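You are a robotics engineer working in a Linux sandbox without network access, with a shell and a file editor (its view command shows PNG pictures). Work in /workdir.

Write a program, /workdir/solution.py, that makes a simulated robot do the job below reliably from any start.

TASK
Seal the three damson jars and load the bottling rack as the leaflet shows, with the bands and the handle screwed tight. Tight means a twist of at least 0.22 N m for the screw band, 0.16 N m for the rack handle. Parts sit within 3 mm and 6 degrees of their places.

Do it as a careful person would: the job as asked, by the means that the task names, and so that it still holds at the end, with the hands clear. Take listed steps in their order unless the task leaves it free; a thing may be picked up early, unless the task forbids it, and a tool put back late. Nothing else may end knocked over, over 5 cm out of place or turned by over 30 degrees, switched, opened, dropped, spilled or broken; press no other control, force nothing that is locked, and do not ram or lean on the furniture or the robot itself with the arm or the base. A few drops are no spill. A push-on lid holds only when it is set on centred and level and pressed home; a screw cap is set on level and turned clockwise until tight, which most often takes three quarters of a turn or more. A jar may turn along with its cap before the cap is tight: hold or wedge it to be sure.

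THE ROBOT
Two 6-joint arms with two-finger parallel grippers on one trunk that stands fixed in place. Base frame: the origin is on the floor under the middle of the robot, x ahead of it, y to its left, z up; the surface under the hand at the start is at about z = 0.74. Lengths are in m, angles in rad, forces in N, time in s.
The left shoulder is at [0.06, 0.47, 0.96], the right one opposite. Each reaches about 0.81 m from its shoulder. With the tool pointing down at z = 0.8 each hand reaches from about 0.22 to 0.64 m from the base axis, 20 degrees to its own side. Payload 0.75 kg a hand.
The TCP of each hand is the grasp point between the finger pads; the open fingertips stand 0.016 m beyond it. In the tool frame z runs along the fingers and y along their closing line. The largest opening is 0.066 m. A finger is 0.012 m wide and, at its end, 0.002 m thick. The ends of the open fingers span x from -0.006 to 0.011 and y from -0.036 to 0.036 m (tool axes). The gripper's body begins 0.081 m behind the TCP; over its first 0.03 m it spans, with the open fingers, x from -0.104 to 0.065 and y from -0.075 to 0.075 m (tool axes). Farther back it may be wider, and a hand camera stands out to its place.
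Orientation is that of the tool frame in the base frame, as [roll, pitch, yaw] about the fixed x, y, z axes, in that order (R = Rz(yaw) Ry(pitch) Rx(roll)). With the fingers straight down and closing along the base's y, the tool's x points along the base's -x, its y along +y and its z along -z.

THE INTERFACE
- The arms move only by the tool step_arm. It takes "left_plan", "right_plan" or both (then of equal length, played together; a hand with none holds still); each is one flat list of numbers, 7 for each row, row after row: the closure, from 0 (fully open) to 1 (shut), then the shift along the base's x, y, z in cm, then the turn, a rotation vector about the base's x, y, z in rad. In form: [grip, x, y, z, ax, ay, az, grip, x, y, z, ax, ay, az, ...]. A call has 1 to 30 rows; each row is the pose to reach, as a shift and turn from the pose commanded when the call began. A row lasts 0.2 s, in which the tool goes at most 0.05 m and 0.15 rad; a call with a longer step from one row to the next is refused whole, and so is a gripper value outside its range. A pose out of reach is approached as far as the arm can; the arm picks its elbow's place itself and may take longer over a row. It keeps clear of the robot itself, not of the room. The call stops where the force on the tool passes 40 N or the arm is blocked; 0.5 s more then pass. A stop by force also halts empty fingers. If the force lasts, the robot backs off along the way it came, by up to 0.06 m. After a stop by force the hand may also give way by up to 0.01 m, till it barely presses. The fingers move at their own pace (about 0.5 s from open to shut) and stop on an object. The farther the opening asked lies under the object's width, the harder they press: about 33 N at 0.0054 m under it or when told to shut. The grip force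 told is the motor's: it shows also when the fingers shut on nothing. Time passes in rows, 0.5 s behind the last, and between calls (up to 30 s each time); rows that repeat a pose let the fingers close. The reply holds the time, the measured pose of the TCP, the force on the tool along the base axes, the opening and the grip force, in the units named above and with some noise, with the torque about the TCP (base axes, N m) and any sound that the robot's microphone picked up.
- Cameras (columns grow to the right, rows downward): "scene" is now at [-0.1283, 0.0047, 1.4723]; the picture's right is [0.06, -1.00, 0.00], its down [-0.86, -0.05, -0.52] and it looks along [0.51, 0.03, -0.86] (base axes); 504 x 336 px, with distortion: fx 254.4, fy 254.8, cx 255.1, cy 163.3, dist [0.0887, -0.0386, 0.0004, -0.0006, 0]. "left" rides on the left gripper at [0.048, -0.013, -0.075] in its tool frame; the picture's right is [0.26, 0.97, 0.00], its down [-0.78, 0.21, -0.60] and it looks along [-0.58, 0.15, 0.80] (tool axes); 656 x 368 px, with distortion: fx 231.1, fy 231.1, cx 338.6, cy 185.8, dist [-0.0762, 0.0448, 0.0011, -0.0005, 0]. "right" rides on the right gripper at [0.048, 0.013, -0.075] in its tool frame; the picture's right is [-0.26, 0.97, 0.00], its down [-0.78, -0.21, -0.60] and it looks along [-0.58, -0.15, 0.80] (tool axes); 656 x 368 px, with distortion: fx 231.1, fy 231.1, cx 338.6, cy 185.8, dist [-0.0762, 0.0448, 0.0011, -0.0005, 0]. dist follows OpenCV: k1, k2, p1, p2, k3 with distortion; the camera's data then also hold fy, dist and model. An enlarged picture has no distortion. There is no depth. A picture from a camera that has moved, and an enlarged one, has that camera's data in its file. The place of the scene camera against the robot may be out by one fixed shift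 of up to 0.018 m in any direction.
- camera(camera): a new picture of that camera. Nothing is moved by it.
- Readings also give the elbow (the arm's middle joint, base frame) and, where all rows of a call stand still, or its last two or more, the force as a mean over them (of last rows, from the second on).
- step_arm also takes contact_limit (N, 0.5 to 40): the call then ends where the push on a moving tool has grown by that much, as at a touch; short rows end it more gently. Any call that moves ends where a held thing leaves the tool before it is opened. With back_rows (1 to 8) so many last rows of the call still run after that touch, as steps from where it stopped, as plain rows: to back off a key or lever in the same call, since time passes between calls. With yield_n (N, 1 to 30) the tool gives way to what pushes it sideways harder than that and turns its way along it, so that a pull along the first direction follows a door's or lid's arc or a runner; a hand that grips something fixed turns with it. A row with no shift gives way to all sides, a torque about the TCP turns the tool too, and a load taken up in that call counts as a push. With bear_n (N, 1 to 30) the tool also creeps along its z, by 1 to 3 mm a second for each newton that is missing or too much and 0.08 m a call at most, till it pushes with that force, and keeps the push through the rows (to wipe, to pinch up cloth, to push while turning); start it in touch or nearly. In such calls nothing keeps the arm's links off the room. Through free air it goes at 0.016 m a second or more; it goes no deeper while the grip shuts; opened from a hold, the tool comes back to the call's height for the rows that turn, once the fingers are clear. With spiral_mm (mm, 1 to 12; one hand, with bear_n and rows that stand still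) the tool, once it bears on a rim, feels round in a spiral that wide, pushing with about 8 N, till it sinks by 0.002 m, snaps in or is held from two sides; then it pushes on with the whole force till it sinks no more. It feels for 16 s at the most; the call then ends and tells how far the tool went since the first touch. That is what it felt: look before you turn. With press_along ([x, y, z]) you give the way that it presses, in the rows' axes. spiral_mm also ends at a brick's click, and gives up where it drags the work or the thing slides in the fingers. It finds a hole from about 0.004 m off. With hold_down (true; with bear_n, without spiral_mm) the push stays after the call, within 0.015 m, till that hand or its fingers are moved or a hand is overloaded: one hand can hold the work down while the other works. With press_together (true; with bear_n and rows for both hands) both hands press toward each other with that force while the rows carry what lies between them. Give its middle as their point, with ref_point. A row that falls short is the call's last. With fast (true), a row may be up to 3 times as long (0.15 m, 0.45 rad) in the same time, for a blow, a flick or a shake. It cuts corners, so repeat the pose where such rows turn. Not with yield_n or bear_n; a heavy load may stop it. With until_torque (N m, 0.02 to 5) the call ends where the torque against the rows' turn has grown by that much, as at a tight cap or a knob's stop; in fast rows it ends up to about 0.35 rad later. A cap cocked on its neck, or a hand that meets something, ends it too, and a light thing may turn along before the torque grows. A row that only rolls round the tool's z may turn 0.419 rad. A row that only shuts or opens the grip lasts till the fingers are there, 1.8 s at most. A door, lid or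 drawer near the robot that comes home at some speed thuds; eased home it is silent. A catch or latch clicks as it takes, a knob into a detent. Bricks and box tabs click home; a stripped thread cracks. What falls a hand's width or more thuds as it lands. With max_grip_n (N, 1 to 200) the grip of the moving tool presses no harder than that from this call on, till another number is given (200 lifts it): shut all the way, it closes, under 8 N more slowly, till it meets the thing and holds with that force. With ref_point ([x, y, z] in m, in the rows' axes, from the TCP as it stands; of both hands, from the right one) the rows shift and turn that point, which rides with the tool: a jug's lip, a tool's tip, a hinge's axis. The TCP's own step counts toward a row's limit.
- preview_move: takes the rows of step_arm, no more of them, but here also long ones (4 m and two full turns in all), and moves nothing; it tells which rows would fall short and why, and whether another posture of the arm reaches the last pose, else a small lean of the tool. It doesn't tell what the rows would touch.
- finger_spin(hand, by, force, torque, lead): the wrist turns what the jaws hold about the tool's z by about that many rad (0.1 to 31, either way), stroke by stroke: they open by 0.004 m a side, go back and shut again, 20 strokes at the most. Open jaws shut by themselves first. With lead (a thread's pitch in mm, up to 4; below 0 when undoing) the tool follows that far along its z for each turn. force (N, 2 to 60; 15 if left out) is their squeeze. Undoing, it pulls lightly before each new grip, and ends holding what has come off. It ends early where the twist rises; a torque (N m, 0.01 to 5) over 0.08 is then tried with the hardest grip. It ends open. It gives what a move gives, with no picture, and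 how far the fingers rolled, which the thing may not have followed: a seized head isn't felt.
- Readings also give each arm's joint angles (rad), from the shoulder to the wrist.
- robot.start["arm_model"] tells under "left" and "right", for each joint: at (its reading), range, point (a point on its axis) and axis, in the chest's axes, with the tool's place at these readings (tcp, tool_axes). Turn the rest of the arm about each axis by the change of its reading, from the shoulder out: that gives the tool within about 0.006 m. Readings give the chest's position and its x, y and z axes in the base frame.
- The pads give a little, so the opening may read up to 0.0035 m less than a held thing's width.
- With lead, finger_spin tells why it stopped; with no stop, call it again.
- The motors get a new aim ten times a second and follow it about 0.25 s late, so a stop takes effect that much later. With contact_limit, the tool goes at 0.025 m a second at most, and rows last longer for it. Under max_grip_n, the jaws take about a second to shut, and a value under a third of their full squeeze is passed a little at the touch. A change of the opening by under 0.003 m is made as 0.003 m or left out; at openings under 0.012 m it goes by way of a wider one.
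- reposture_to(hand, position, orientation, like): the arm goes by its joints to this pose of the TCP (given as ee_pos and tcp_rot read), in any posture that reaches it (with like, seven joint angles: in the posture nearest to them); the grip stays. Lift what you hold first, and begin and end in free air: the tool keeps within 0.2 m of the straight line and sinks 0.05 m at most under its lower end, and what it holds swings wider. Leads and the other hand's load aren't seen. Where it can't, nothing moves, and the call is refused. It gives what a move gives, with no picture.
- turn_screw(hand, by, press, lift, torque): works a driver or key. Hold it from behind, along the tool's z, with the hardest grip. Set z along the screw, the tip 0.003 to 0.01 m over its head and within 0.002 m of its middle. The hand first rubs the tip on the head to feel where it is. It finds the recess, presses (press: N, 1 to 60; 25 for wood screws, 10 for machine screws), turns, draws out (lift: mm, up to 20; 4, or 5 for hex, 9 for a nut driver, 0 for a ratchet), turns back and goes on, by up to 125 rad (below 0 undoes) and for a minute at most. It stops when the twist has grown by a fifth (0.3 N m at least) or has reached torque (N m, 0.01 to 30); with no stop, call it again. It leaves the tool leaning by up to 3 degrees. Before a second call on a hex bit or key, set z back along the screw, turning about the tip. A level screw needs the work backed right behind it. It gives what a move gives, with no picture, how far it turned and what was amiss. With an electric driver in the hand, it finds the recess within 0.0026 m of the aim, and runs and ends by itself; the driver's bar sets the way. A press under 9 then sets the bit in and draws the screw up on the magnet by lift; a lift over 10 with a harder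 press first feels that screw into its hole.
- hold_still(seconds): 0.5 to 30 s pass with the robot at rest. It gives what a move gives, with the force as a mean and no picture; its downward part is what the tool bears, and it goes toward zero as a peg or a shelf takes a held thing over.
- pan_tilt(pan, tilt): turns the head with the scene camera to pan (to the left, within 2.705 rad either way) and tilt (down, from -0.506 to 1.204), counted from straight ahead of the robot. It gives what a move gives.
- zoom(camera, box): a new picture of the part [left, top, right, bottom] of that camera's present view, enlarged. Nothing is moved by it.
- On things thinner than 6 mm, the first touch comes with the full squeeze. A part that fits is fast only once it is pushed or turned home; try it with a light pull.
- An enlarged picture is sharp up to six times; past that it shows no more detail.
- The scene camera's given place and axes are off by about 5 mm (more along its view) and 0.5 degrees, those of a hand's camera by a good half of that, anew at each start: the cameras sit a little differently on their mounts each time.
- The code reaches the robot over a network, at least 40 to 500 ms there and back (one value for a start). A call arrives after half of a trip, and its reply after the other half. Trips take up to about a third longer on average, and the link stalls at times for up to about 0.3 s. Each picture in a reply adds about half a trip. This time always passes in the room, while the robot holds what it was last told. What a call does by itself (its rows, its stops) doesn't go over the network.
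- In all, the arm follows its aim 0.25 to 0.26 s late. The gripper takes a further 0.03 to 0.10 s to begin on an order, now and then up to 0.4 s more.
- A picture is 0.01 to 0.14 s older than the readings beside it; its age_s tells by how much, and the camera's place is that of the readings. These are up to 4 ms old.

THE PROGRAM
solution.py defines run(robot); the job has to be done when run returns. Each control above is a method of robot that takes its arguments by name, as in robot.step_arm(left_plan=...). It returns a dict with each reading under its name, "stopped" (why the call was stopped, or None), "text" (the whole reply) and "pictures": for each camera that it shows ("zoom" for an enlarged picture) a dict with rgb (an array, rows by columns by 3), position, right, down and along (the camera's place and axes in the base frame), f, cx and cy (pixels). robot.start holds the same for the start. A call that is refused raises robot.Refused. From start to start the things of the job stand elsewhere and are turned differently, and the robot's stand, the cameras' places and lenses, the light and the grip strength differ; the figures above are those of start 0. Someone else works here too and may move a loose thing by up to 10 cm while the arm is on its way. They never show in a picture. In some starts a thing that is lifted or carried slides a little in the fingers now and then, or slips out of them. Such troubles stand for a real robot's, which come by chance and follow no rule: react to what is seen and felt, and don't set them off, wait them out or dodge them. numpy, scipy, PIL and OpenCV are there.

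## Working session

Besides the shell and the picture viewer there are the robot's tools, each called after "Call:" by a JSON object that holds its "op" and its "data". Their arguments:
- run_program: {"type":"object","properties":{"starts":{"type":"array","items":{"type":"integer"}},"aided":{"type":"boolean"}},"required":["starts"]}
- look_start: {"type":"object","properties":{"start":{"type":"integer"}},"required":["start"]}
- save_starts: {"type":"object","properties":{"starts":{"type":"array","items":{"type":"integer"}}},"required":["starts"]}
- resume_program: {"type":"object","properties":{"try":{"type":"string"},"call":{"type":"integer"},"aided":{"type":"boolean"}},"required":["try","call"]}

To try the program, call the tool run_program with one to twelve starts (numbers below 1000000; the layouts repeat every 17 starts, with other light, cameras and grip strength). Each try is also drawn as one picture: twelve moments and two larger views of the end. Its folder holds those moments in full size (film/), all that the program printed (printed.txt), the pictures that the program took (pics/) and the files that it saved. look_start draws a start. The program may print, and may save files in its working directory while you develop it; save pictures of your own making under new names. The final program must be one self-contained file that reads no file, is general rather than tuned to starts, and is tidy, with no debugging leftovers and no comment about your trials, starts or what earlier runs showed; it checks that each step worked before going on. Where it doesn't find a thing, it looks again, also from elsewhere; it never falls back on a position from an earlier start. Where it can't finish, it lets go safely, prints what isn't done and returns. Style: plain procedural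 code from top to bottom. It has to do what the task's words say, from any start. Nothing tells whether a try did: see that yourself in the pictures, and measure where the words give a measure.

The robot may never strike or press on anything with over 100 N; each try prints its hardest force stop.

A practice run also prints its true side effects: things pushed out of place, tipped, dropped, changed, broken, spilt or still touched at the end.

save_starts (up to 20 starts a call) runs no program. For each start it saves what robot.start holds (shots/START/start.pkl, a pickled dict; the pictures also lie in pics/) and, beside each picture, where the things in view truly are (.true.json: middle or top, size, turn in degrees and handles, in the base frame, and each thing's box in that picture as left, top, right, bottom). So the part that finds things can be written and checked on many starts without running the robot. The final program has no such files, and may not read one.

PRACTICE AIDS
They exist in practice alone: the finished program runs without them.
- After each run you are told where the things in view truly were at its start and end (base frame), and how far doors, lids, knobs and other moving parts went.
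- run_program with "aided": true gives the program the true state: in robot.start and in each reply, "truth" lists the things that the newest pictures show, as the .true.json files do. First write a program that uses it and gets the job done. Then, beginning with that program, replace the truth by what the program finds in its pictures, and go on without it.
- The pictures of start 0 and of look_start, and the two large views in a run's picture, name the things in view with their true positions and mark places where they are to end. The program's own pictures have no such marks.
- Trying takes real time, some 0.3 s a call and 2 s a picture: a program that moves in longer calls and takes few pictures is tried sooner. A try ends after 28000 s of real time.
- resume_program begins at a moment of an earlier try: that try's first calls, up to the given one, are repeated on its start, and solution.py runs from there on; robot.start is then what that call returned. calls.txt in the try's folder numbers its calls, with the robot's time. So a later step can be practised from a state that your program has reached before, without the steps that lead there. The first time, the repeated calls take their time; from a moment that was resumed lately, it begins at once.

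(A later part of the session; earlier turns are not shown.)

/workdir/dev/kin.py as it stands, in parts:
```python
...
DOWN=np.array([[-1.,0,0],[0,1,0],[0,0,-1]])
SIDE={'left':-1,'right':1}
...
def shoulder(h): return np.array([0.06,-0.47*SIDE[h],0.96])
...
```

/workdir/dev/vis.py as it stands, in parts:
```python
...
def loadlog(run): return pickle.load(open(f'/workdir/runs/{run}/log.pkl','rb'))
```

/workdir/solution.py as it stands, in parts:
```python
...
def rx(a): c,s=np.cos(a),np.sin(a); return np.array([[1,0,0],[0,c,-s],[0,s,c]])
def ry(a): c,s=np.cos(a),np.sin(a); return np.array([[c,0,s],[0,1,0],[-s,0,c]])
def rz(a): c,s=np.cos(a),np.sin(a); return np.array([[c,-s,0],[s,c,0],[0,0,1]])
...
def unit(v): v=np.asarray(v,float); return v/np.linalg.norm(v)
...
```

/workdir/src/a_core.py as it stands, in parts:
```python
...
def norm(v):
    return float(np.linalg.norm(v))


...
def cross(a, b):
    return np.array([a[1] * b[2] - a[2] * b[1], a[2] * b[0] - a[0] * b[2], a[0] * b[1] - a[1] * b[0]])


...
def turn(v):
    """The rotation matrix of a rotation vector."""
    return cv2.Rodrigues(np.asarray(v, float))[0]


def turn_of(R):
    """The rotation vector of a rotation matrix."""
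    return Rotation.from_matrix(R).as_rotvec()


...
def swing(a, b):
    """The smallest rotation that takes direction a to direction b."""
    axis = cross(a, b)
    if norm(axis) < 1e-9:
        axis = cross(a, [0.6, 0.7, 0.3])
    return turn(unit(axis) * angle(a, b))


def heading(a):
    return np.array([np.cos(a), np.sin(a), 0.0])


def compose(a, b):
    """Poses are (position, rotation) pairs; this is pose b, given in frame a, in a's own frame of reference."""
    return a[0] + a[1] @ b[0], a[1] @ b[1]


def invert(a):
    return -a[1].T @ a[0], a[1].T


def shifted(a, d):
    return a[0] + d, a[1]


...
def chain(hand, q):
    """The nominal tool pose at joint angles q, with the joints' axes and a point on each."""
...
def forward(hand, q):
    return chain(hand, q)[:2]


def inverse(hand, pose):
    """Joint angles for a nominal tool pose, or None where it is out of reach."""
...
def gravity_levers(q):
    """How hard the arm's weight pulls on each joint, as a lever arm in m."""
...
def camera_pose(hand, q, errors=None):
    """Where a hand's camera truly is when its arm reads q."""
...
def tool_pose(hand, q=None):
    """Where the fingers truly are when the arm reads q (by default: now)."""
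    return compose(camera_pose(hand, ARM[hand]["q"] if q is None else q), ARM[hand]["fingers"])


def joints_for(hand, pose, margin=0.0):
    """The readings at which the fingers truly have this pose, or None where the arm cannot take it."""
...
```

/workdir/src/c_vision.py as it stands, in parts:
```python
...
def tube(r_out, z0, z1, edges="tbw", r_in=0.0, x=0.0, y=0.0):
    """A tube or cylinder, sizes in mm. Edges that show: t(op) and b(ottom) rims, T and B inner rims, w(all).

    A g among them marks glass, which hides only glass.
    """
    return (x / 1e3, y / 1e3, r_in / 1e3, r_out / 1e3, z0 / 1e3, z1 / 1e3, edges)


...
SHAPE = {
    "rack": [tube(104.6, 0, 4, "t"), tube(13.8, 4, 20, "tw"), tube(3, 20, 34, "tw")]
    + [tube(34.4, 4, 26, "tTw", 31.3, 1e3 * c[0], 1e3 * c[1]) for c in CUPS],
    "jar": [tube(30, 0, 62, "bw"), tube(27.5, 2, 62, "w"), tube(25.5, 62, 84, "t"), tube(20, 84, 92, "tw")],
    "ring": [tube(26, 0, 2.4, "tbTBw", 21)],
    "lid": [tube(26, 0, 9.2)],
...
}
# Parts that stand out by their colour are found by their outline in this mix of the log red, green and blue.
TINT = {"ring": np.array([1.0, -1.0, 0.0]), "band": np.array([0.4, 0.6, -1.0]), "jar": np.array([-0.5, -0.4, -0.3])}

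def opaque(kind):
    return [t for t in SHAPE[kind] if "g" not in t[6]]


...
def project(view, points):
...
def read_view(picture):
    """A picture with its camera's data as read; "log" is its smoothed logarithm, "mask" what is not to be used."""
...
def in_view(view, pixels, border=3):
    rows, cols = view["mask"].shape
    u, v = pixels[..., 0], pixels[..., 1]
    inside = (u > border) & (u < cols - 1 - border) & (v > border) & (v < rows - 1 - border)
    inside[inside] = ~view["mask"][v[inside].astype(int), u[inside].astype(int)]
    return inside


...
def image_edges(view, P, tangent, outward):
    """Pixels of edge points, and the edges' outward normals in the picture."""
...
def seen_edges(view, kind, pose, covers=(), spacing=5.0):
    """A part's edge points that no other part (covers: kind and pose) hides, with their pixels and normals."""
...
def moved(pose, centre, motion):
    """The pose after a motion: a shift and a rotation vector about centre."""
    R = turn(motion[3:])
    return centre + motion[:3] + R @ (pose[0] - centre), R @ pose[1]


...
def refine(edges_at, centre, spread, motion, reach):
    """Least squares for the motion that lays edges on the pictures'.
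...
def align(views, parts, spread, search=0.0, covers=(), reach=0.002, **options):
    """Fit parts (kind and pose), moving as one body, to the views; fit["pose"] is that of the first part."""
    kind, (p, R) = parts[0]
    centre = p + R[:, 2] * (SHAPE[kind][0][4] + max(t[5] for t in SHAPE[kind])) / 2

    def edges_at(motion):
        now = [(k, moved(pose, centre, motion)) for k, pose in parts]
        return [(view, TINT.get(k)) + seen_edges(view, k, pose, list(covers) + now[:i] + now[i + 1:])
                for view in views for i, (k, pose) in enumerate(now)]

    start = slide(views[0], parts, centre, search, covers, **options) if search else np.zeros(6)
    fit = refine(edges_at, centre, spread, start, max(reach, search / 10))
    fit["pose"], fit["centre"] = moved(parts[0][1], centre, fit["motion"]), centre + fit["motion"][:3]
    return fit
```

View /workdir/tmp/a.png

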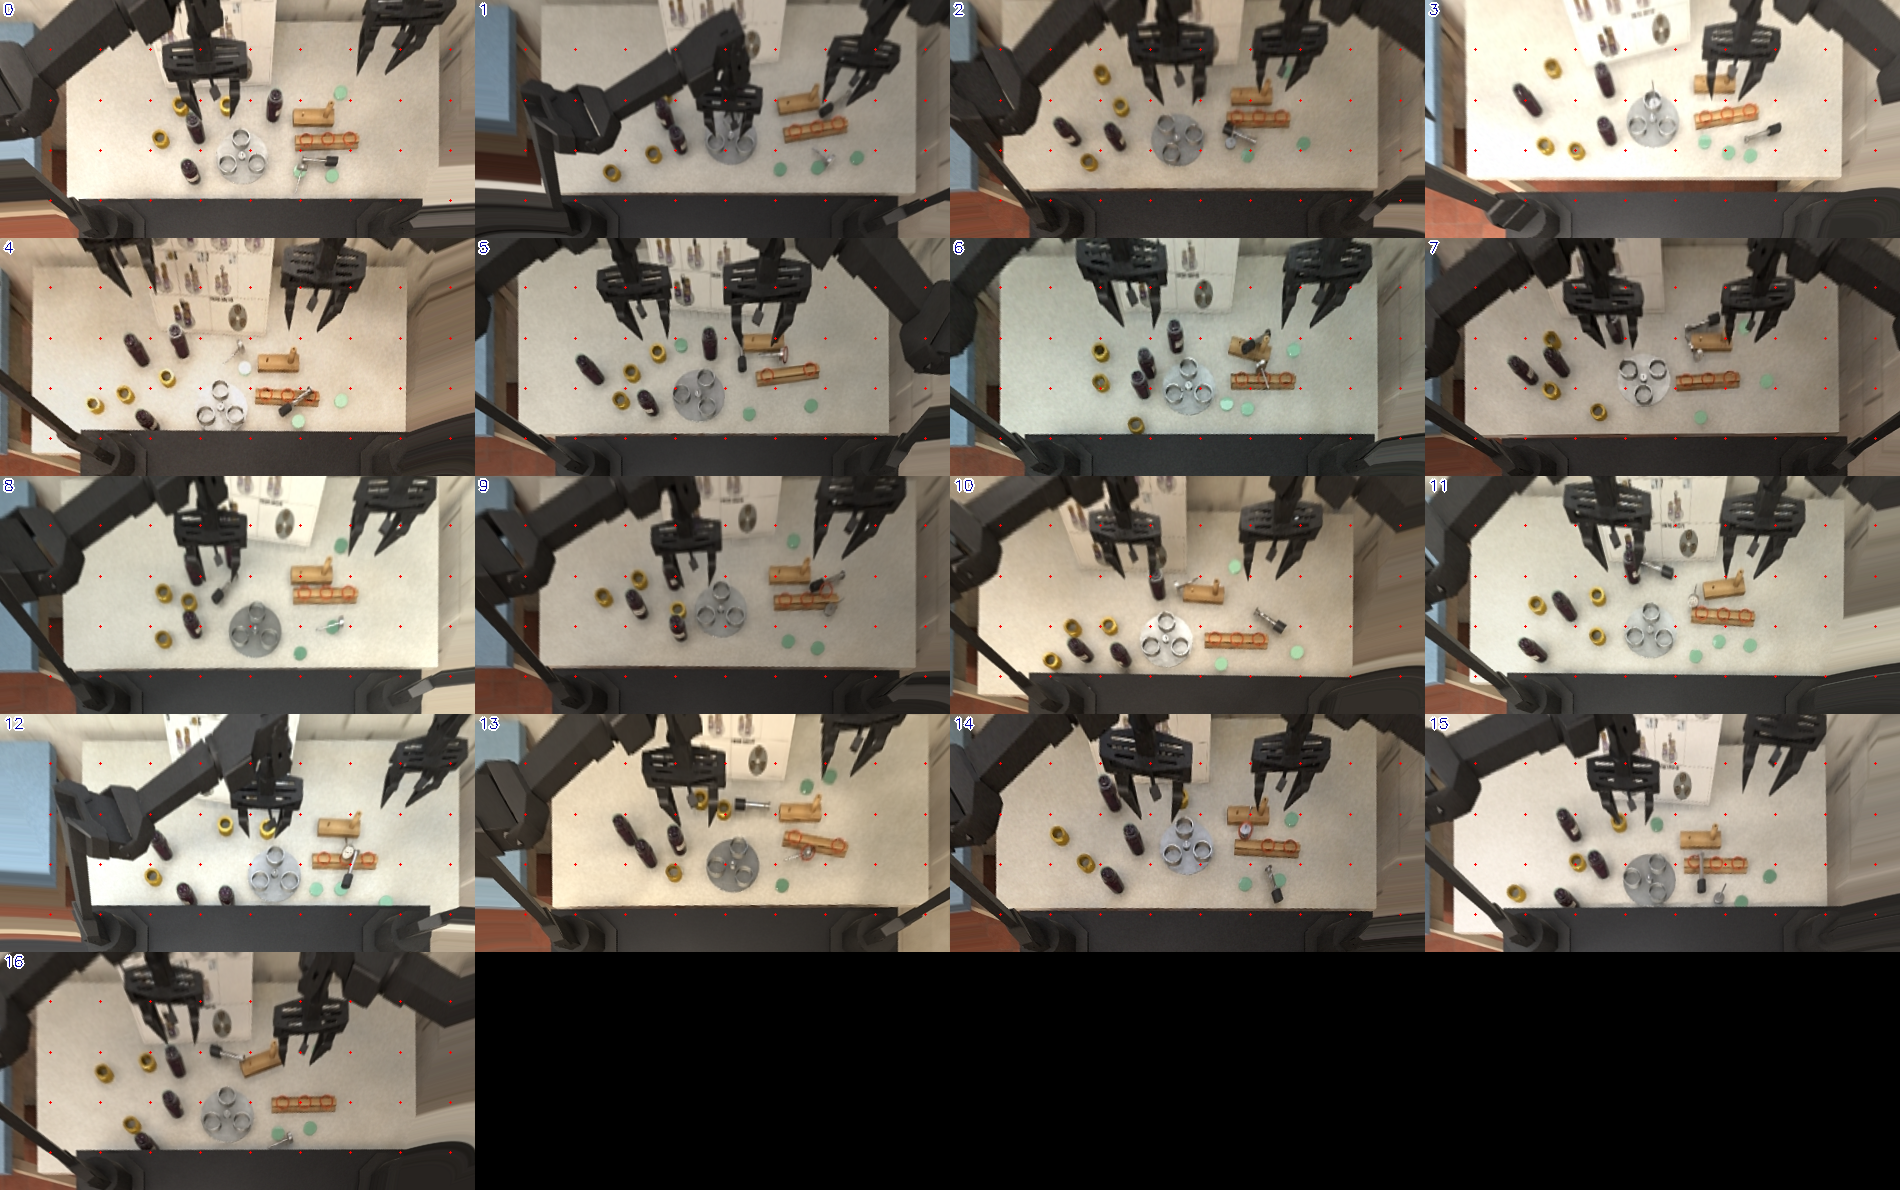

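```bash
cd /workdir
cat > src/d_motion.py <<'E'


# ---------------------------------------------------------------- moving the arms

WORLD = {"parts": [], "boxes": []}
# The joints are springs with friction: N m per rad, and the sag and half dead band in rad (per m of gravity lever).
STIFFNESS = np.array([43.0, 265.0, 227.0, 10.6, 37.1, 10.4])
SAG = np.array([0.0, 0.076, 0.04, 0.45, 0.45, 0.0])
DEAD_BAND = np.array([0.002, 0.008, 0.0085, 0.003, 0.0045, 0.003])
BAND_PER_LEVER = np.array([0.0, 0.04, 0.0, 0.0, 0.0, 0.0])
JOINT_SCATTER = np.array([0.0013, 0.0018, 0.0027, 0.0025, 0.0025, 0.0022])
NO_PUSH = np.zeros(6)


def read_pose(reply, hand):
    return np.array(reply[hand + "_ee_pos"]), Rotation.from_euler("xyz", reply[hand + "_tcp_rot"]).as_matrix()


def take_readings(reply):
    for hand, arm in ARM.items():
        if hand + "_ee_pos" in reply:
            rough, q = np.delete(reply[hand + "_joint angles"], 2), inverse(hand, read_pose(reply, hand))
            arm["q"] = q if q is not None and np.abs(q - rough).max() < 0.01 else rough
            arm["width"] = reply[hand + "_gripper_width"]


def order(name, **arguments):
    reply = getattr(WORLD["robot"], name)(**arguments)
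    take_readings(reply)
    return reply


def jacobian(hand, q, point=(0.0, 0.0, 0.0)):
    """How a point of the tool shifts, and the tool turns, with each joint."""
    p, R, axes, points = chain(hand, q)
    return np.vstack([np.cross(axes, p + R @ point - points).T, axes.T])


def aim_for(hand, q, way, push=NO_PUSH):
    """The command that leaves the readings at q, each joint coming its way (1, -1, 0), while the tool exerts push."""
    arm, lever = ARM[hand], gravity_levers(q)
    load = jacobian(hand, q).T @ (push + np.r_[0, 0, arm["weight"], 0, 0, 0]) / STIFFNESS
    return q + load - SAG * lever - arm["sag"] + way * (DEAD_BAND + BAND_PER_LEVER * np.abs(lever) + arm["band"])


def send(hand, aims, **options):
    """Command joint angles one after the other, a row each; steps too long for a row are divided."""
    arm, poses, last = ARM[hand], [], ARM[hand]["aim"]
    for aim in aims:
        a, b = forward(hand, last), forward(hand, aim)
        n = int(max(norm(b[0] - a[0]) / 0.042, norm(turn_of(b[1] @ a[1].T)) / 0.135)) + 1
        poses += [last + (aim - last) * (i + 1) / n for i in range(n)]
        last = aim
    while poses:
        start, plan = forward(hand, arm["aim"]), []
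        for aim in poses[:30]:
            p, R = forward(hand, aim)
            plan += [arm["closure"], *(100 * (p - start[0])), *turn_of(R @ start[1].T)]
        reply = order("step_arm", **{hand + "_plan": [float(x) for x in plan]}, **options)
        arm["aim"], poses = poses[:30][-1], poses[30:]
        trouble = reply["stopped"] or any("out of reach" in key for key in reply)
        if trouble:
            arm["aim"], arm["lost"] = aim_for(hand, arm["q"], 0), True
            raise RuntimeError(f"the {hand} arm was stopped: {reply['stopped'] or 'out of reach'}")
    return reply


def recover_command(hand):
    """After a stop the arm's command is not known; give it an absolute one where it stands."""
    arm = ARM[hand]
    aim = aim_for(hand, np.clip(arm["q"], JOINT_MIN, JOINT_MAX), 0)
    p, R = forward(hand, aim)
    order("reposture_to", hand=hand, position=p.tolist(), orientation=Rotation.from_matrix(R).as_euler("xyz").tolist(),
          like=np.insert(aim, 2, 0.0).tolist())
    arm["aim"], arm["lost"] = aim, False


def drive(hand, path, push=NO_PUSH, free=True, **options):
    """Lead the readings through the joint angles of path. In free air, the miss teaches the arm's sag and friction."""
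    arm = ARM[hand]
    at, way, run, aims = arm["q"].copy(), np.zeros(6), np.zeros(6), []
    for q in path:
        step = np.where(np.abs(q - at) > 0.0005, q - at, 0)
        run = np.where(step * run < 0, 0, run) + step
        way = np.sign(run)
        if not aims:
            aims.append(aim_for(hand, at, 0.8 * way, push))
        at = at + step
        aims.append(aim_for(hand, at, way, push))
    reply = send(hand, aims + [aims[-1], aim_for(hand, at, 0, push)], **options)
    if free:
        miss = np.clip(arm["q"] - at, -0.01, 0.01) * (np.abs(run) > 0.004)
        arm["sag"] = np.clip(arm["sag"] + 0.2 * miss, -0.015, 0.015)
        arm["band"] = np.clip(arm["band"] - 0.1 * way * miss, -0.5 * DEAD_BAND, DEAD_BAND)
    return reply


def reachable(hand, pose):
    q = joints_for(hand, pose)
    if q is None:
        raise RuntimeError(f"the {hand} arm cannot reach there")
    return q


def between(a, b, share):
    """The pose this share of the way from a to b."""
    return a[0] + share * (b[0] - a[0]), turn(share * turn_of(b[1] @ a[1].T)) @ a[1]


def line_to(hand, pose, step):
    """Joint angles along the straight way from the fingers' present pose."""
    start = tool_pose(hand)
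    n = int(max(norm(pose[0] - start[0]) / step, norm(turn_of(pose[1] @ start[1].T)) / 0.1)) + 1
    path = [joints_for(hand, between(start, pose, (i + 1) / n)) for i in range(n - 1)]
    return [q for q in path if q is not None] + [reachable(hand, pose)]


def glide(hand, pose, step=0.012, **options):
    return drive(hand, line_to(hand, pose, step), **options)


def settle(hand, pose, point, slack, tries=6):
    """Bring a point of the tool to within slack (m along x, y, z, and rad) of its place in pose.

    Every joint that moves adds its own scatter, so each try moves only those that are worth it.
    """
    goal, scale = pose[0] + pose[1] @ point, 1 / np.r_[slack, slack[3], slack[3]]
    for attempt in range(tries + 1):
        q, now = ARM[hand]["q"], tool_pose(hand)
        miss = scale * np.r_[goal - now[0] - now[1] @ point, turn_of(pose[1] @ now[1].T)]
        if norm(miss) < 1 + 0.1 * attempt or attempt == tries:
            return norm(miss)
        J, choices = scale[:, None] * jacobian(hand, q, point), []
        for pick in range(1, 64):
            used = np.array([pick >> j & 1 for j in range(6)], bool)
            step = np.zeros(6)
            step[used] = np.linalg.solve(J[:, used].T @ J[:, used] + 400 * np.eye(used.sum()), J[:, used].T @ miss)
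            choices.append((norm(miss - J @ step) ** 2 + norm(J[:, used] * JOINT_SCATTER[used]) ** 2, step))
        drive(hand, [q + min(choices, key=lambda choice: choice[0])[1]])


def set_jaws(hand, width, force=200):
    """Open the jaws to a width, or with width 0 shut them with no more than this force; gives the opening."""
    ARM[hand]["closure"] = float(np.clip(1 - width / MAX_OPENING, 0, 1))
    send(hand, [ARM[hand]["aim"]] * (2 if width else 5), max_grip_n=force)
    return ARM[hand]["width"]


def start_arms(robot):
    WORLD["robot"] = robot
    for hand in SIDE:
        lens = read_view(robot.start["pictures"][hand])
        mount = compose(invert(read_pose(robot.start, hand)), lens["pose"])
        ARM[hand] = {"lens": lens, "mount": mount, "fingers": invert(mount), "errors": np.zeros(24), "closure": 0.0,
                     "sag": np.zeros(6), "band": np.zeros(6), "weight": 0.0, "lost": True, "held": None}
    take_readings(robot.start)
    for hand in SIDE:
        recover_command(hand)
E
cat > src/e_space.py <<'E'


# ---------------------------------------------------------------- free space

PAD = 0.0023  # the middle of the fingertips lies this far along the tool's x
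TIP = 0.016
DECK = (np.array([-0.1, 0.0, 0.7]), EYE), np.array([0.272, 0.8, 0.135])
PARK = {hand: np.array([-0.05, -0.25, 1.6, 0.0, 1.75, 0.0]) for hand in SIDE}


def finger_section(back, width, side):
    """The corners of a finger's cross-section this far (mm) behind its tip, in the tool's frame."""
    return [(x / 1e3, side * (width / 2 + y / 1e3), TIP - back / 1e3)
            for x in (-2.6 - 0.385 * back, 7.1 + 0.25 * back) for y in (0.1 * back, min(1.7 + 0.5 * back, 27))]


def hand_spheres(width):
    """Spheres (x, y, z, radius in the tool's frame) that cover the gripper, its camera and the wrist."""
    spheres = []
    for side in (-1, 1):
        for back in (0, 4, 9, 15, 22, 30, 39, 49, 60, 72):
            a, b, c, d = np.array(finger_section(back, width, side))
            spheres += [(*p, 0.0) for p in (a, b, c, d, (a + c) / 2, (b + d) / 2)]
    body = [(0, y, -85, 23) for y in (-56, -28, 0, 28, 56)] + [(52, y, -82, 17) for y in (-14, 14)]
    body += [(30, 0, -95, 22), (-50, 0, -110, 29), (-80, 0, -112, 31)] + [(0, 0, z, 38) for z in (-120, -160, -200)]
    return np.vstack([spheres, np.array(body) / 1e3])


def part_spheres(kind):
    """Points over a part's outside, as spheres of no size in its own frame."""
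    rims = [r * heading(a) + z * UP for _, _, _, r, z0, z1, _ in SHAPE[kind]
            for z in np.linspace(z0, z1, int((z1 - z0) / 0.015) + 2)
            for a in np.linspace(0, 2 * np.pi, 12 if r > 0.01 else 4, endpoint=False)]
    return np.column_stack([rims, np.zeros(len(rims))])


def carried(pose, spheres):
    return np.column_stack([pose[0] + spheres[:, :3] @ pose[1].T, spheres[:, 3]])


def gap_to_part(spheres, kind, pose):
    """The least distance from the spheres to a part; below zero they are in it."""
    P = (spheres[:, :3] - pose[0]) @ pose[1]
    x, y, r_in, r_out, z0, z1 = np.array([t[:6] for t in SHAPE[kind]]).T[:, :, None]
    r = np.hypot(P[:, 0] - x, P[:, 1] - y)
    dr, dz = np.maximum(r - r_out, np.where(r_in > 0.01, r_in - r, -1)), np.maximum(z0 - P[:, 2], P[:, 2] - z1)
    outside = np.hypot(np.maximum(dr, 0), np.maximum(dz, 0))
    return float((outside + np.minimum(np.maximum(dr, dz), 0) - spheres[:, 3]).min())


def gap_to_box(spheres, pose, half):
    d = np.abs((spheres[:, :3] - pose[0]) @ pose[1]) - half
    return float((np.linalg.norm(np.maximum(d, 0), axis=1) + np.minimum(d.max(1), 0) - spheres[:, 3]).min())


def gap(spheres, skip=(), enough=0.03):
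    """The least distance, up to enough, from the spheres to the things on the table and the room around it."""
    low, high = spheres[:, :3].min(0) - 0.04 - enough, spheres[:, :3].max(0) + 0.04 + enough
    gaps = [enough] + [gap_to_box(spheres, pose, half) for pose, half in [DECK] + WORLD["boxes"]]
    for part in WORLD["parts"]:
        p = part["pose"][0]
        if not part.get("hand") and not any(part is other for other in skip):
            if (p > low - SIZE[part["kind"]]).all() and (p < high + SIZE[part["kind"]]).all():
                gaps.append(gap_to_part(spheres, part["kind"], part["pose"]))
    return min(gaps)


def headroom(spheres):
    return float((spheres[:, 2] - spheres[:, 3]).min()) - TABLE


def arm_spheres(hand, q, tool_spheres):
    """Spheres over the forearm and all that the tool carries, at readings q."""
    elbow, wrist = chain(hand, q)[3][2:4]
    forearm = [(*(elbow + share * (wrist - elbow)), 0.04) for share in (0.0, 0.25, 0.5, 0.75)]
    return np.vstack([carried(tool_pose(hand, q), tool_spheres), forearm])


def tool_spheres(hand):
    """The gripper as it is, with the part it holds."""
    spheres, part = hand_spheres(ARM[hand]["width"]), ARM[hand]["held"]
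    return spheres if part is None else np.vstack([spheres, carried(part["grip"], part_spheres(part["kind"]))])


def raised(hand, q, height):
    """Joint angles that lift the tool straight up, or where that is out of reach, by the shoulder."""
    pose = tool_pose(hand, q)
    higher = joints_for(hand, shifted(pose, height * UP))
    if higher is not None and np.abs(higher - q).max() < 0.8:
        return higher
    return q - np.array([0, height / max(0.25, norm((pose[0] - SHOULDER[hand])[:2])), 0, 0, 0, 0])


def joint_path(hand, stations):
    """Steps of a row's length from one set of joint angles to the next; a jar is kept upright on the way."""
    path, part = [], ARM[hand]["held"]
    for a, b in zip(stations, stations[1:]):
        n = int(max(norm(forward(hand, b)[0] - forward(hand, a)[0]) / 0.03, np.abs(b - a).max() / 0.12)) + 1
        for i in range(n):
            q = a + (b - a) * (i + 1) / n
            if part is not None and part["kind"] == "jar" and i < n - 1:
                p, R = tool_pose(hand, q)
                level = joints_for(hand, (p, swing(R @ part["grip"][1][:, 2], UP) @ R))
                q = level if level is not None and np.abs(level - q).max() < 0.5 else q
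            path.append(q)
    return path


def travel(hand, goal):
    """Take the arm to joint angles goal, over whatever stands in the way."""
    if ARM[hand]["lost"]:
        recover_command(hand)
    start, spheres, best = ARM[hand]["q"], tool_spheres(hand), (-np.inf, None)

    def room(q):
        around = arm_spheres(hand, q, spheres)
        return min(gap(around), headroom(around))

    ends = [(tool_pose(hand, q)[0], min(room(q), 0.02) - 0.002) for q in (start, goal)]
    heights = [tool_pose(hand, q)[0][2] - TABLE for q in (start, goal)]
    for level in (0.0, 0.07, 0.11, 0.15, 0.19, 0.23, 0.28, 0.33):
        over = [raised(hand, q, level - z) if level > z else q for q, z in zip((start, goal), heights)]
        path = joint_path(hand, [start] + [q for q in over if q is not start and q is not goal] + [goal]
                          if level else [start, goal])
        spare = min(room(q) - min([0.02] + [need + 0.3 * norm((tool_pose(hand, q)[0] - p)[:2]) for p, need in ends])
                    for q in path)
        if spare > best[0]:
            best = spare, path
        if spare >= 0:
            break
    if best[0] < -0.012:
        raise RuntimeError(f"no free way for the {hand} arm")
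    drive(hand, best[1])


def park(hand):
    if np.abs(ARM[hand]["q"] - PARK[hand]).max() > 0.1:
        travel(hand, PARK[hand])
E
python3 - <<'E'
s=open('/workdir/src/c_vision.py').read()
s=s.replace('''    "jar": [tube(30, 0, 62, "bw"), tube(27.5, 2, 62, "w"), tube(25.5, 62, 84, "t"), tube(20, 84, 92, "tw")],
''','''    "jar": [tube(30, 0, 64, "tbwg"), tube(25.4, 64, 84.2, "tg"), tube(20.2, 84.2, 92, "twg"),
            tube(27.3, 3, 63), tube(23, 63, 81, "tw"), tube(18, 81, 86.7, "tw")],
''')
s=s.replace('''# Parts that stand out''','''HEIGHT = {kind: max(t[5] for t in tubes) for kind, tubes in SHAPE.items()}
RADIUS = {kind: max(t[3] for t in tubes) for kind, tubes in SHAPE.items()}
SIZE = {kind: np.hypot(HEIGHT[kind], RADIUS[kind]) for kind in SHAPE}
# Parts that stand out''')
s=s.replace("p + R[:, 2] * (SHAPE[kind][0][4] + max(t[5] for t in SHAPE[kind])) / 2","middle(kind, (p, R))")
s=s.replace("def opaque(kind):",'''def middle(kind, pose):
    return pose[0] + pose[1][:, 2] * HEIGHT[kind] / 2


def opaque(kind):''')
s=s.replace('''    kind, (p, R) = parts[0]
    centre = middle(kind, (p, R))
''','''    centre = middle(*parts[0])
''')
open('/workdir/src/c_vision.py','w').write(s.rstrip()+'\n')
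E
python3 - <<'E'
exec(open('/workdir/dev/vis.py').read())
for h in SIDE: print(inverse(h,(np.array([.33,-.52*SIDE[h],1.06]),DOWN)), forward(h,PARK[h]))
L=loadlog('008_start42')
for e in L:
    if e['tag']=='tips':
        c=e['r']['pictures']['zoom']; print({k:v for k,v in c.items() if k!='rgb'},c['rgb'].shape, e['state']['left_tcp_rot']); break
st=pickle.load(open('/workdir/shots/0/start.pkl','rb')); print([k for k in st])
E
```

```text
[-0.18 -0.28  1.87 -0.    1.55 -0.18] (array([0.34, 0.48, 1.13]), array([[-1.  , -0.05,  0.04],
       [-0.05,  1.  ,  0.  ],
       [-0.04,  0.  , -1.  ]]))
[-0.18 -0.28  1.87  0.    1.55 -0.18] (array([ 0.34, -0.48,  1.13]), array([[-1.  ,  0.05,  0.04],
       [ 0.05,  1.  , -0.  ],
       [-0.04,  0.  , -1.  ]]))
{'position': array([0.43, 0.26, 0.97]), 'right': array([0.22, 0.98, 0.  ]), 'down': array([ 0.79, -0.18,  0.58]), 'along': array([ 0.57, -0.12, -0.81]), 'f': 704.2, 'cx': 345.3, 'cy': 302.0, 'age_s': 0.04} (373, 656, 3) [-3.14, -0.019, 2.66]
['stopped', 'text', 't', 'left_ee_pos', 'left_tcp_rot', 'left_wrist_force', 'left_wrist_torque', 'left_gripper_width', 'left_grasp_force', 'left_joint angles', 'left_elbow', 'right_ee_pos', 'right_tcp_rot', 'right_wrist_force', 'right_wrist_torque', 'right_gripper_width', 'right_grasp_force', 'right_joint angles', 'right_elbow', 'chest position', 'chest axes', 'head pan, tilt', 'pictures', 'arm_model']
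```

```bash
cd /workdir; sed -i 's/PARK = {hand: .*/PARK = np.array([0.0, -0.28, 1.85, 0.0, 1.57, 0.0])/; s/PARK\[hand\]/PARK/g' src/e_space.py
cat > src/f_look.py <<'E'


# ---------------------------------------------------------------- looking with the hands' cameras

SIGHT = unit([-0.25, 0.0, 0.97])  # a line of sight, in the tool's axes, that passes well clear of the fingers


def hand_view(hand, points=None):
    """A picture from a hand's camera, enlarged to the points if any, with the camera's true pose and the fingers masked."""
    arm = ARM[hand]
    if points is None:
        view = read_view(order("camera", camera=hand)["pictures"][hand])
    else:
        box = zoom_box(dict(arm["lens"], pose=camera_pose(hand, arm["q"])), points)
        view = read_view(order("zoom", camera=hand, box=box)["pictures"]["zoom"])
    q = inverse(hand, compose(view["pose"], invert(arm["mount"])))
    arm["q"] = view["q"] = q if q is not None and np.abs(q - arm["q"]).max() < 0.05 else arm["q"]
    view["pose"], view["tool"] = camera_pose(hand, view["q"]), tool_pose(hand, view["q"])
    mask_fingers(view, arm["width"])
    return view


def zoom_box(lens, points):
    """The part of a camera's picture, of the same proportions, that holds the points."""
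    whole = np.array(lens["rgb"].shape[1::-1], float)
    pixels = np.clip(project(lens, points), 0, whole)
    half = whole / 2 * np.clip((np.ptp(pixels, axis=0) / whole).max(), 0.2, 1)
    centre = np.clip((pixels.min(0) + pixels.max(0)) / 2, half, whole - half)
    return np.r_[centre - half, centre + half].round().tolist()


def surroundings(kind, pose, margin):
    """Points around a part, a margin away from it."""
    points = carried(pose, part_spheres(kind))[:, :3]
    return np.vstack([points + margin * d for d in np.vstack([EYE, -EYE])])


def mask_fingers(view, width):
    mask = np.zeros(view["mask"].shape, np.uint8)
    p, R = view["tool"]
    for side in (-1, 1):
        for near, far in ((0, 15), (15, 30), (30, 44), (44, 52), (52, 64), (64, 75)):
            corners = np.array(finger_section(near, width, side) + finger_section(far, width, side))
            corners[:, 0] *= np.where(corners[:, 2] < -0.03, 1.15, 1)
            pixels = np.clip(project(view, p + corners @ R.T), -4000, 4000).astype(np.int32)
            cv2.fillConvexPoly(mask, cv2.convexHull(pixels), 1)
    rim = int(0.006 * view["fx"]) + 2
    view["mask"] = cv2.dilate(mask, np.ones((2 * rim + 1, 2 * rim + 1), np.uint8)) > 0


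def finger_edges(width):
    """Points on the fingers' outlines near their tips, with tangents and outward directions, in the tool's frame."""
    rows = []
    for s in (-1, 1):
        front, back = np.array([0.0071, s * width / 2, TIP]), np.array([-0.0026, s * width / 2, TIP])
        for start, along, outward, n in ((front, back - front, (0, -s, 1), 8),
                                         (front + [0, s * 0.0017, 0], (0.0042, s * 0.0079, -0.0196), (1, s, 1), 12),
                                         (back, (-0.0101, s * 0.0028, -0.0264), (-1, -s, 0), 12)):
            rows += [np.r_[start + np.array(along) * (i + 1) / (n + 1), unit(along), unit(outward)] for i in range(n)]
    return np.split(np.array(rows), 3, axis=1)


def calibrate_fingers(hand, views):
    """Find where the open fingers lie from the camera, which sits a little off its given place."""
    arm, centre = ARM[hand], TIP * UP
    P, tangent, outward = finger_edges(arm["width"])
    views = [dict(view, pose=arm["mount"], mask=np.zeros_like(view["mask"])) for view in views]

    def edges_at(motion):
        p, R = moved((np.zeros(3), EYE), centre, motion)
        return [(view, -np.ones(3) / 3, p + P @ R.T) + image_edges(view, p + P @ R.T, tangent @ R.T, outward @ R.T)
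                for view in views]

    fit = refine(edges_at, centre, [0.004] * 3 + [0.004] * 3, np.zeros(6), 0.006)
    if fit["good"] < 0.5:
        raise RuntimeError(f"the {hand} fingers are not seen")
    arm["fingers"] = compose(invert(arm["mount"]), moved((np.zeros(3), EYE), centre, fit["motion"]))


def viewpoints(hand, target, distance, height, tries=200):
    """Joint angles from which a hand's camera sees the target at this distance, the gripper staying this high."""
    random, found, spheres = np.random.default_rng(0), [], tool_spheres(hand)
    outward = np.arctan2(*(target - SHOULDER[hand])[1::-1])
    for veer, lean, spin in random.uniform([-0.7, -0.5, -1.6], [0.7, 0.8, 1.6], (tries, 3)):
        R = rz(outward + veer) @ ry(-lean) @ rz(spin) @ DOWN
        q = joints_for(hand, (target - R @ (distance * SIGHT + ARM[hand]["mount"][0]), R), 0.06)
        if q is not None:
            around = arm_spheres(hand, q, spheres)
            if headroom(around) > height and gap(around) > 0.025:
                found.append(q)
    return found


def rack_sighting(hand, view, search):
    """The rack's pose in the camera's frame, with the weights (a 6 by 6 root of information) of its errors; or None."""
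    rough = search > 0.02
    fit = align([view], [("rack", WORLD["rack"]["pose"])], [0.03] * 3 + [0.08] * 3, search, reach=0.004,
                depths=(-0.012, 0, 0.012) if rough else (0,), rolls=np.arange(-2, 3) * 0.05 if rough else (0,))
    if fit["good"] < 0.4 or fit["count"] < 80:
        return None
    axes = np.kron(np.eye(2), view["pose"][1])
    scatter = np.linalg.inv(axes.T @ fit["info"] @ axes + np.eye(6)) + np.diag([0.0003 ** 2] * 3 + [0.002 ** 2] * 3)
    return hand, view["q"], compose(invert(view["pose"]), fit["pose"]), np.linalg.cholesky(np.linalg.inv(scatter)).T


def solve_errors(sightings):
    """The arms' errors and the rack's place that explain all sightings best."""
    p, R = WORLD["rack"]["pose"]

    def unpack(x):
        errors = {hand: x[3 + 24 * i:27 + 24 * i] * ERROR_SPREAD for i, hand in enumerate(SIDE)}
        return errors, (p + [0.03 * x[0], 0.03 * x[1], 0], rz(0.2 * x[2]) @ R)

    def misses(x):
        (errors, rack), out = unpack(x), [x]
        for hand, q, seen, weights in sightings:
            expected = compose(invert(camera_pose(hand, q, errors[hand])), rack)
            out.append(weights @ np.r_[middle("rack", expected) - middle("rack", seen),
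                                       cv2.Rodrigues(expected[1] @ seen[1].T)[0].ravel()])
        return np.concatenate(out)

    start = np.concatenate([np.zeros(3)] + [ARM[hand]["errors"] / ERROR_SPREAD for hand in SIDE])
    best = least_squares(misses, start, max_nfev=4)
    best = least_squares(misses, best.x, loss="soft_l1", f_scale=2.0, max_nfev=6)
    errors, WORLD["rack"]["pose"] = unpack(best.x)
    for hand in SIDE:
        ARM[hand]["errors"] = errors[hand]
    return np.abs(best.fun[51:]).reshape(-1, 6).mean(1)


def calibrate_arm(hand, sightings):
    """Look at the rack from postures far apart and learn where the arm's camera and fingers truly are."""
    target, views, visited = middle("rack", WORLD["rack"]["pose"]), [], []
    choices = viewpoints(hand, target, 0.29, 0.14) + viewpoints(hand, target, 0.23, 0.125)
    for _ in range(min(12, len(choices))):
        seen = sum(sighting[0] == hand for sighting in sightings)
        if seen == 7:
            break
        if seen:
            q = max(choices, key=lambda q: min(norm((q - other) * [3, 2, 2, 1, 1.5, 0.6]) for other in visited))
        else:
            q = sorted(choices, key=lambda q: abs(q[3]) + abs(q[5]) - q[4])[len(visited)]
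        visited.append(q)
        travel(hand, q)
        view = hand_view(hand)
        views.append(view)
        if len(views) <= 3:
            calibrate_fingers(hand, views)
            view["tool"] = tool_pose(hand, view["q"])
            mask_fingers(view, ARM[hand]["width"])
        sighting = rack_sighting(hand, view, 0.05 if seen < 3 else 0.02)
        if sighting:
            sightings.append(sighting)
            solve_errors(sightings)
    if sum(sighting[0] == hand for sighting in sightings) < 4:
        raise RuntimeError(f"the {hand} camera does not find the rack")
    park(hand)
E
cat > dev/dbg.py <<'E'


# ======== DEV ONLY ========
import pickle, time, traceback, os
np.set_printoptions(precision=1, suppress=True, linewidth=200)
DBG = {"n": 0, "calls": 0, "log": [], "views": [], "truth": None, "t0": time.time(), "fits": 0, "last": {}}
def say(*a): print(f"[{DBG['calls']}]", *a, flush=True)
_order = order
def order(name, **k):
    r = _order(name, **k); DBG["calls"] += 1; DBG["last"] = r
    if r.get("truth") is not None: DBG["truth"] = r["truth"]
    DBG["log"].append(dict(n=DBG["calls"], name=name, args=k, r={a: b for a, b in r.items() if a not in ("pictures", "text")},
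                           arm={h: {a: np.copy(ARM[h].get(a)) for a in ("q", "aim", "sag", "band")} for h in ARM}))
    if r.get("stopped"): say("STOPPED", name, r["stopped"])
    for key in r:
        if "sound" in key or "reach" in key or "heard" in key: say("REPLY", key, r[key])
    return r
def overlay(view, parts, covers=(), pad=30, size=330):
    im = view["rgb"].copy(); im[view["mask"]] = im[view["mask"]] * 0.8 + (0, 0, 40); A = []
    pts = [seen_edges(view, k, pose, covers)[1] for k, pose in parts]; A = np.vstack(pts); A = A[in_view(dict(view, mask=view["mask"] & False), A)]
    if not len(A): A = np.array([[0, 0], im.shape[1::-1]])
    a = np.maximum(0, A.min(0) - pad).astype(int); b = np.minimum(im.shape[1::-1], A.max(0) + pad).astype(int)
    k = size / max(b - a); im = cv2.resize(im[a[1]:b[1], a[0]:b[0]], None, fx=k, fy=k, interpolation=cv2.INTER_CUBIC if k > 1 else cv2.INTER_AREA)
    for i, p in enumerate(pts):
        for u in ((p - a + .5) * k)[in_view(view, p)].astype(int): cv2.circle(im, (int(u[0]), int(u[1])), 0, [(0, 255, 255), (255, 255, 0), (255, 0, 255)][i % 3], -1)
    return im
def keep_view(view):
    if "id" not in view:
        view["id"] = len(DBG["views"])
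        DBG["views"].append(dict({k: view[k] for k in ("pose", "fx", "fy", "cx", "cy", "dist", "q", "tool") if k in view}, call=DBG["calls"], truth=DBG["truth"], fits=[],
                                 jpg=cv2.imencode(".jpg", view["rgb"][..., ::-1], [1, 96, cv2.IMWRITE_JPEG_SAMPLING_FACTOR, 0x111111])[1], mask=np.packbits(view["mask"]), shape=view["mask"].shape))
    return DBG["views"][view["id"]]
_hand_view = hand_view
def hand_view(hand, points=None):
    v = _hand_view(hand, points); keep_view(v).update(hand=hand, width=ARM[hand]["width"]); return v
_align = align
def align(views, parts, spread, search=0.0, covers=(), reach=0.002, **o):
    f = _align(views, parts, spread, search, covers, reach, **o)
    if DBG.get("quiet"): return f
    c = middle(*parts[0])
    keep_view(views[0])["fits"].append(dict(parts=parts, spread=spread, search=search, covers=list(covers), reach=reach, o=o, fit=f, now=[(k, moved(p, c, f["motion"])) for k, p in parts]))
    say(f"  fit v{views[0]['id']} {parts[0][0]} good {f['good']:.2f} n {f['count']} motion", f["motion"] * 1e3, "at", f["centre"] * 1e3)
    return f
_solve = solve_errors
def solve_errors(s):
    r = _solve(s)
    if len(s) % 7 == 0: say("  solve", r, WORLD["rack"]["pose"][0] * 1e3)
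    return r
NAMES = {"bottling rack": "rack", "damson jar": "jar", "rubber ring": "ring", "glass lid": "lid", "screw band": "band", "rack handle": "handle", "bottling thermometer": "thermometer"}
def truth_near(kind, p):
    T = [t for t in DBG["truth"] or [] if NAMES.get(t["name"]) == kind]
    if not T: return None
    t = min(T, key=lambda t: norm(np.array(t["centre"]) - p)); return (np.array(t["centre"]) * 1e3).round(1).tolist(), t["yaw"], t["tilt"]
def finish():
    pickle.dump(dict(log=DBG["log"], views=DBG["views"], arm={h: {k: v for k, v in a.items() if k != "lens"} for h, a in ARM.items()}, world={k: v for k, v in WORLD.items() if k != "robot"}, extra=DBG.get("extra")), open("log.pkl", "wb"))
    say("real time", round(time.time() - DBG["t0"]), "cpu", round(time.process_time()), "pictures", len(DBG["views"]))
def truth_world():
    v = order("camera", camera="scene"); WORLD["parts"] = []
    for t in v["truth"]:
        kind = NAMES.get(t["name"]); c = np.array(t["centre"]); yaw = np.radians(t["yaw"]); tilt = np.radians(t["tilt"] or 0)
        if t["name"] == "ring rest": WORLD["boxes"].append(((c, rz(yaw)), np.array([0.125, 0.03, 0.009])))
        if not kind: continue
        R = rz(yaw) @ rx(tilt); WORLD["parts"].append({"kind": kind, "pose": (c - R[:, 2] * HEIGHT[kind] / 2, R)})
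        if kind == "rack": WORLD["rack"] = WORLD["parts"][-1]; WORLD["rack"]["pose"] = (np.r_[c[:2], TABLE], R)
def guarded(f):
    def run(robot):
        try: f(robot)
        except Exception: print(traceback.format_exc())
        finish()
    return run
E
cat > build.sh <<'E'
#!/bin/sh
# ./build.sh            -> final solution.py
# ./build.sh dev [file] -> with logging (and an experiment's run())
cd /workdir
if [ "$1" = dev ]; then cat src/[a-z]_*.py dev/dbg.py $2 > solution.py; echo "run = guarded(run)" >> solution.py
else cat src/[a-z]_*.py > solution.py; fi
python3 -m py_compile solution.py && wc -l solution.py
E
chmod +x build.sh
cat > dev/t4.py <<'E'
def run(robot):
    start_arms(robot)
    for h in SIDE: park(h)
    order("pan_tilt", pan=0.08, tilt=0.9); truth_world()
    S = []
    for h in SIDE:
        calibrate_arm(h, S); say(h, "errors", ARM[h]["errors"] * 1e3, "fingers", compose(ARM[h]["mount"], ARM[h]["fingers"])[0] * 1e3)
    h = "left"
    for jar in [p for p in WORLD["parts"] if p["kind"] == "jar"]:
        top = jar["pose"][0] + 0.08 * UP
        Q = viewpoints(h, top, 0.15, 0.11)
        for q in Q[:4]:
            travel(h, q); v = hand_view(h, surroundings("jar", jar["pose"], 0.008))
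            align([v], [("jar", jar["pose"])], [.005] * 3 + [.003] * 3, 0.008)
    # positioning test
    rng = np.random.default_rng(0); c = WORLD["rack"]["pose"][0]
    for i in range(8):
        while True:
            pose = (c + [0, 0, 0.17] + rng.uniform(-1, 1, 3) * [.05, .05, .01], rz(rng.uniform(-1.2, 0)) @ ry(-rng.uniform(0, .6)) @ DOWN)
            if joints_for(h, pose, 0.1) is not None: break
        travel(h, joints_for(h, pose)); e0 = (tool_pose(h)[0] - pose[0]) * 1e3; n = DBG["calls"]
        settle(h, pose, np.zeros(3), [.0005, .0005, .002, .02]); e1 = (tool_pose(h)[0] - pose[0]) * 1e3; n = DBG["calls"] - n
        order("hold_still", seconds=1.0); e2 = (tool_pose(h)[0] - pose[0]) * 1e3
        pose = shifted(pose, -0.01 * UP); glide(h, pose, 0.003); e3 = (tool_pose(h)[0] - pose[0]) * 1e3
        say("travel", e0, "settle", n, e1, "later", e2, "down", e3)
    say(ARM[h]["sag"] * 1e3, ARM[h]["band"] * 1e3)
    r = order("preview_move", left_plan=[0, 0, 0, 1, 0, 0, 0]); print(r["text"])
    r = order("zoom", camera="left", box=[200, 0, 400, 200]); print(r["pictures"]["zoom"]["rgb"].shape)
E
./build.sh dev dev/t4.py
```

```text
994 solution.py
```

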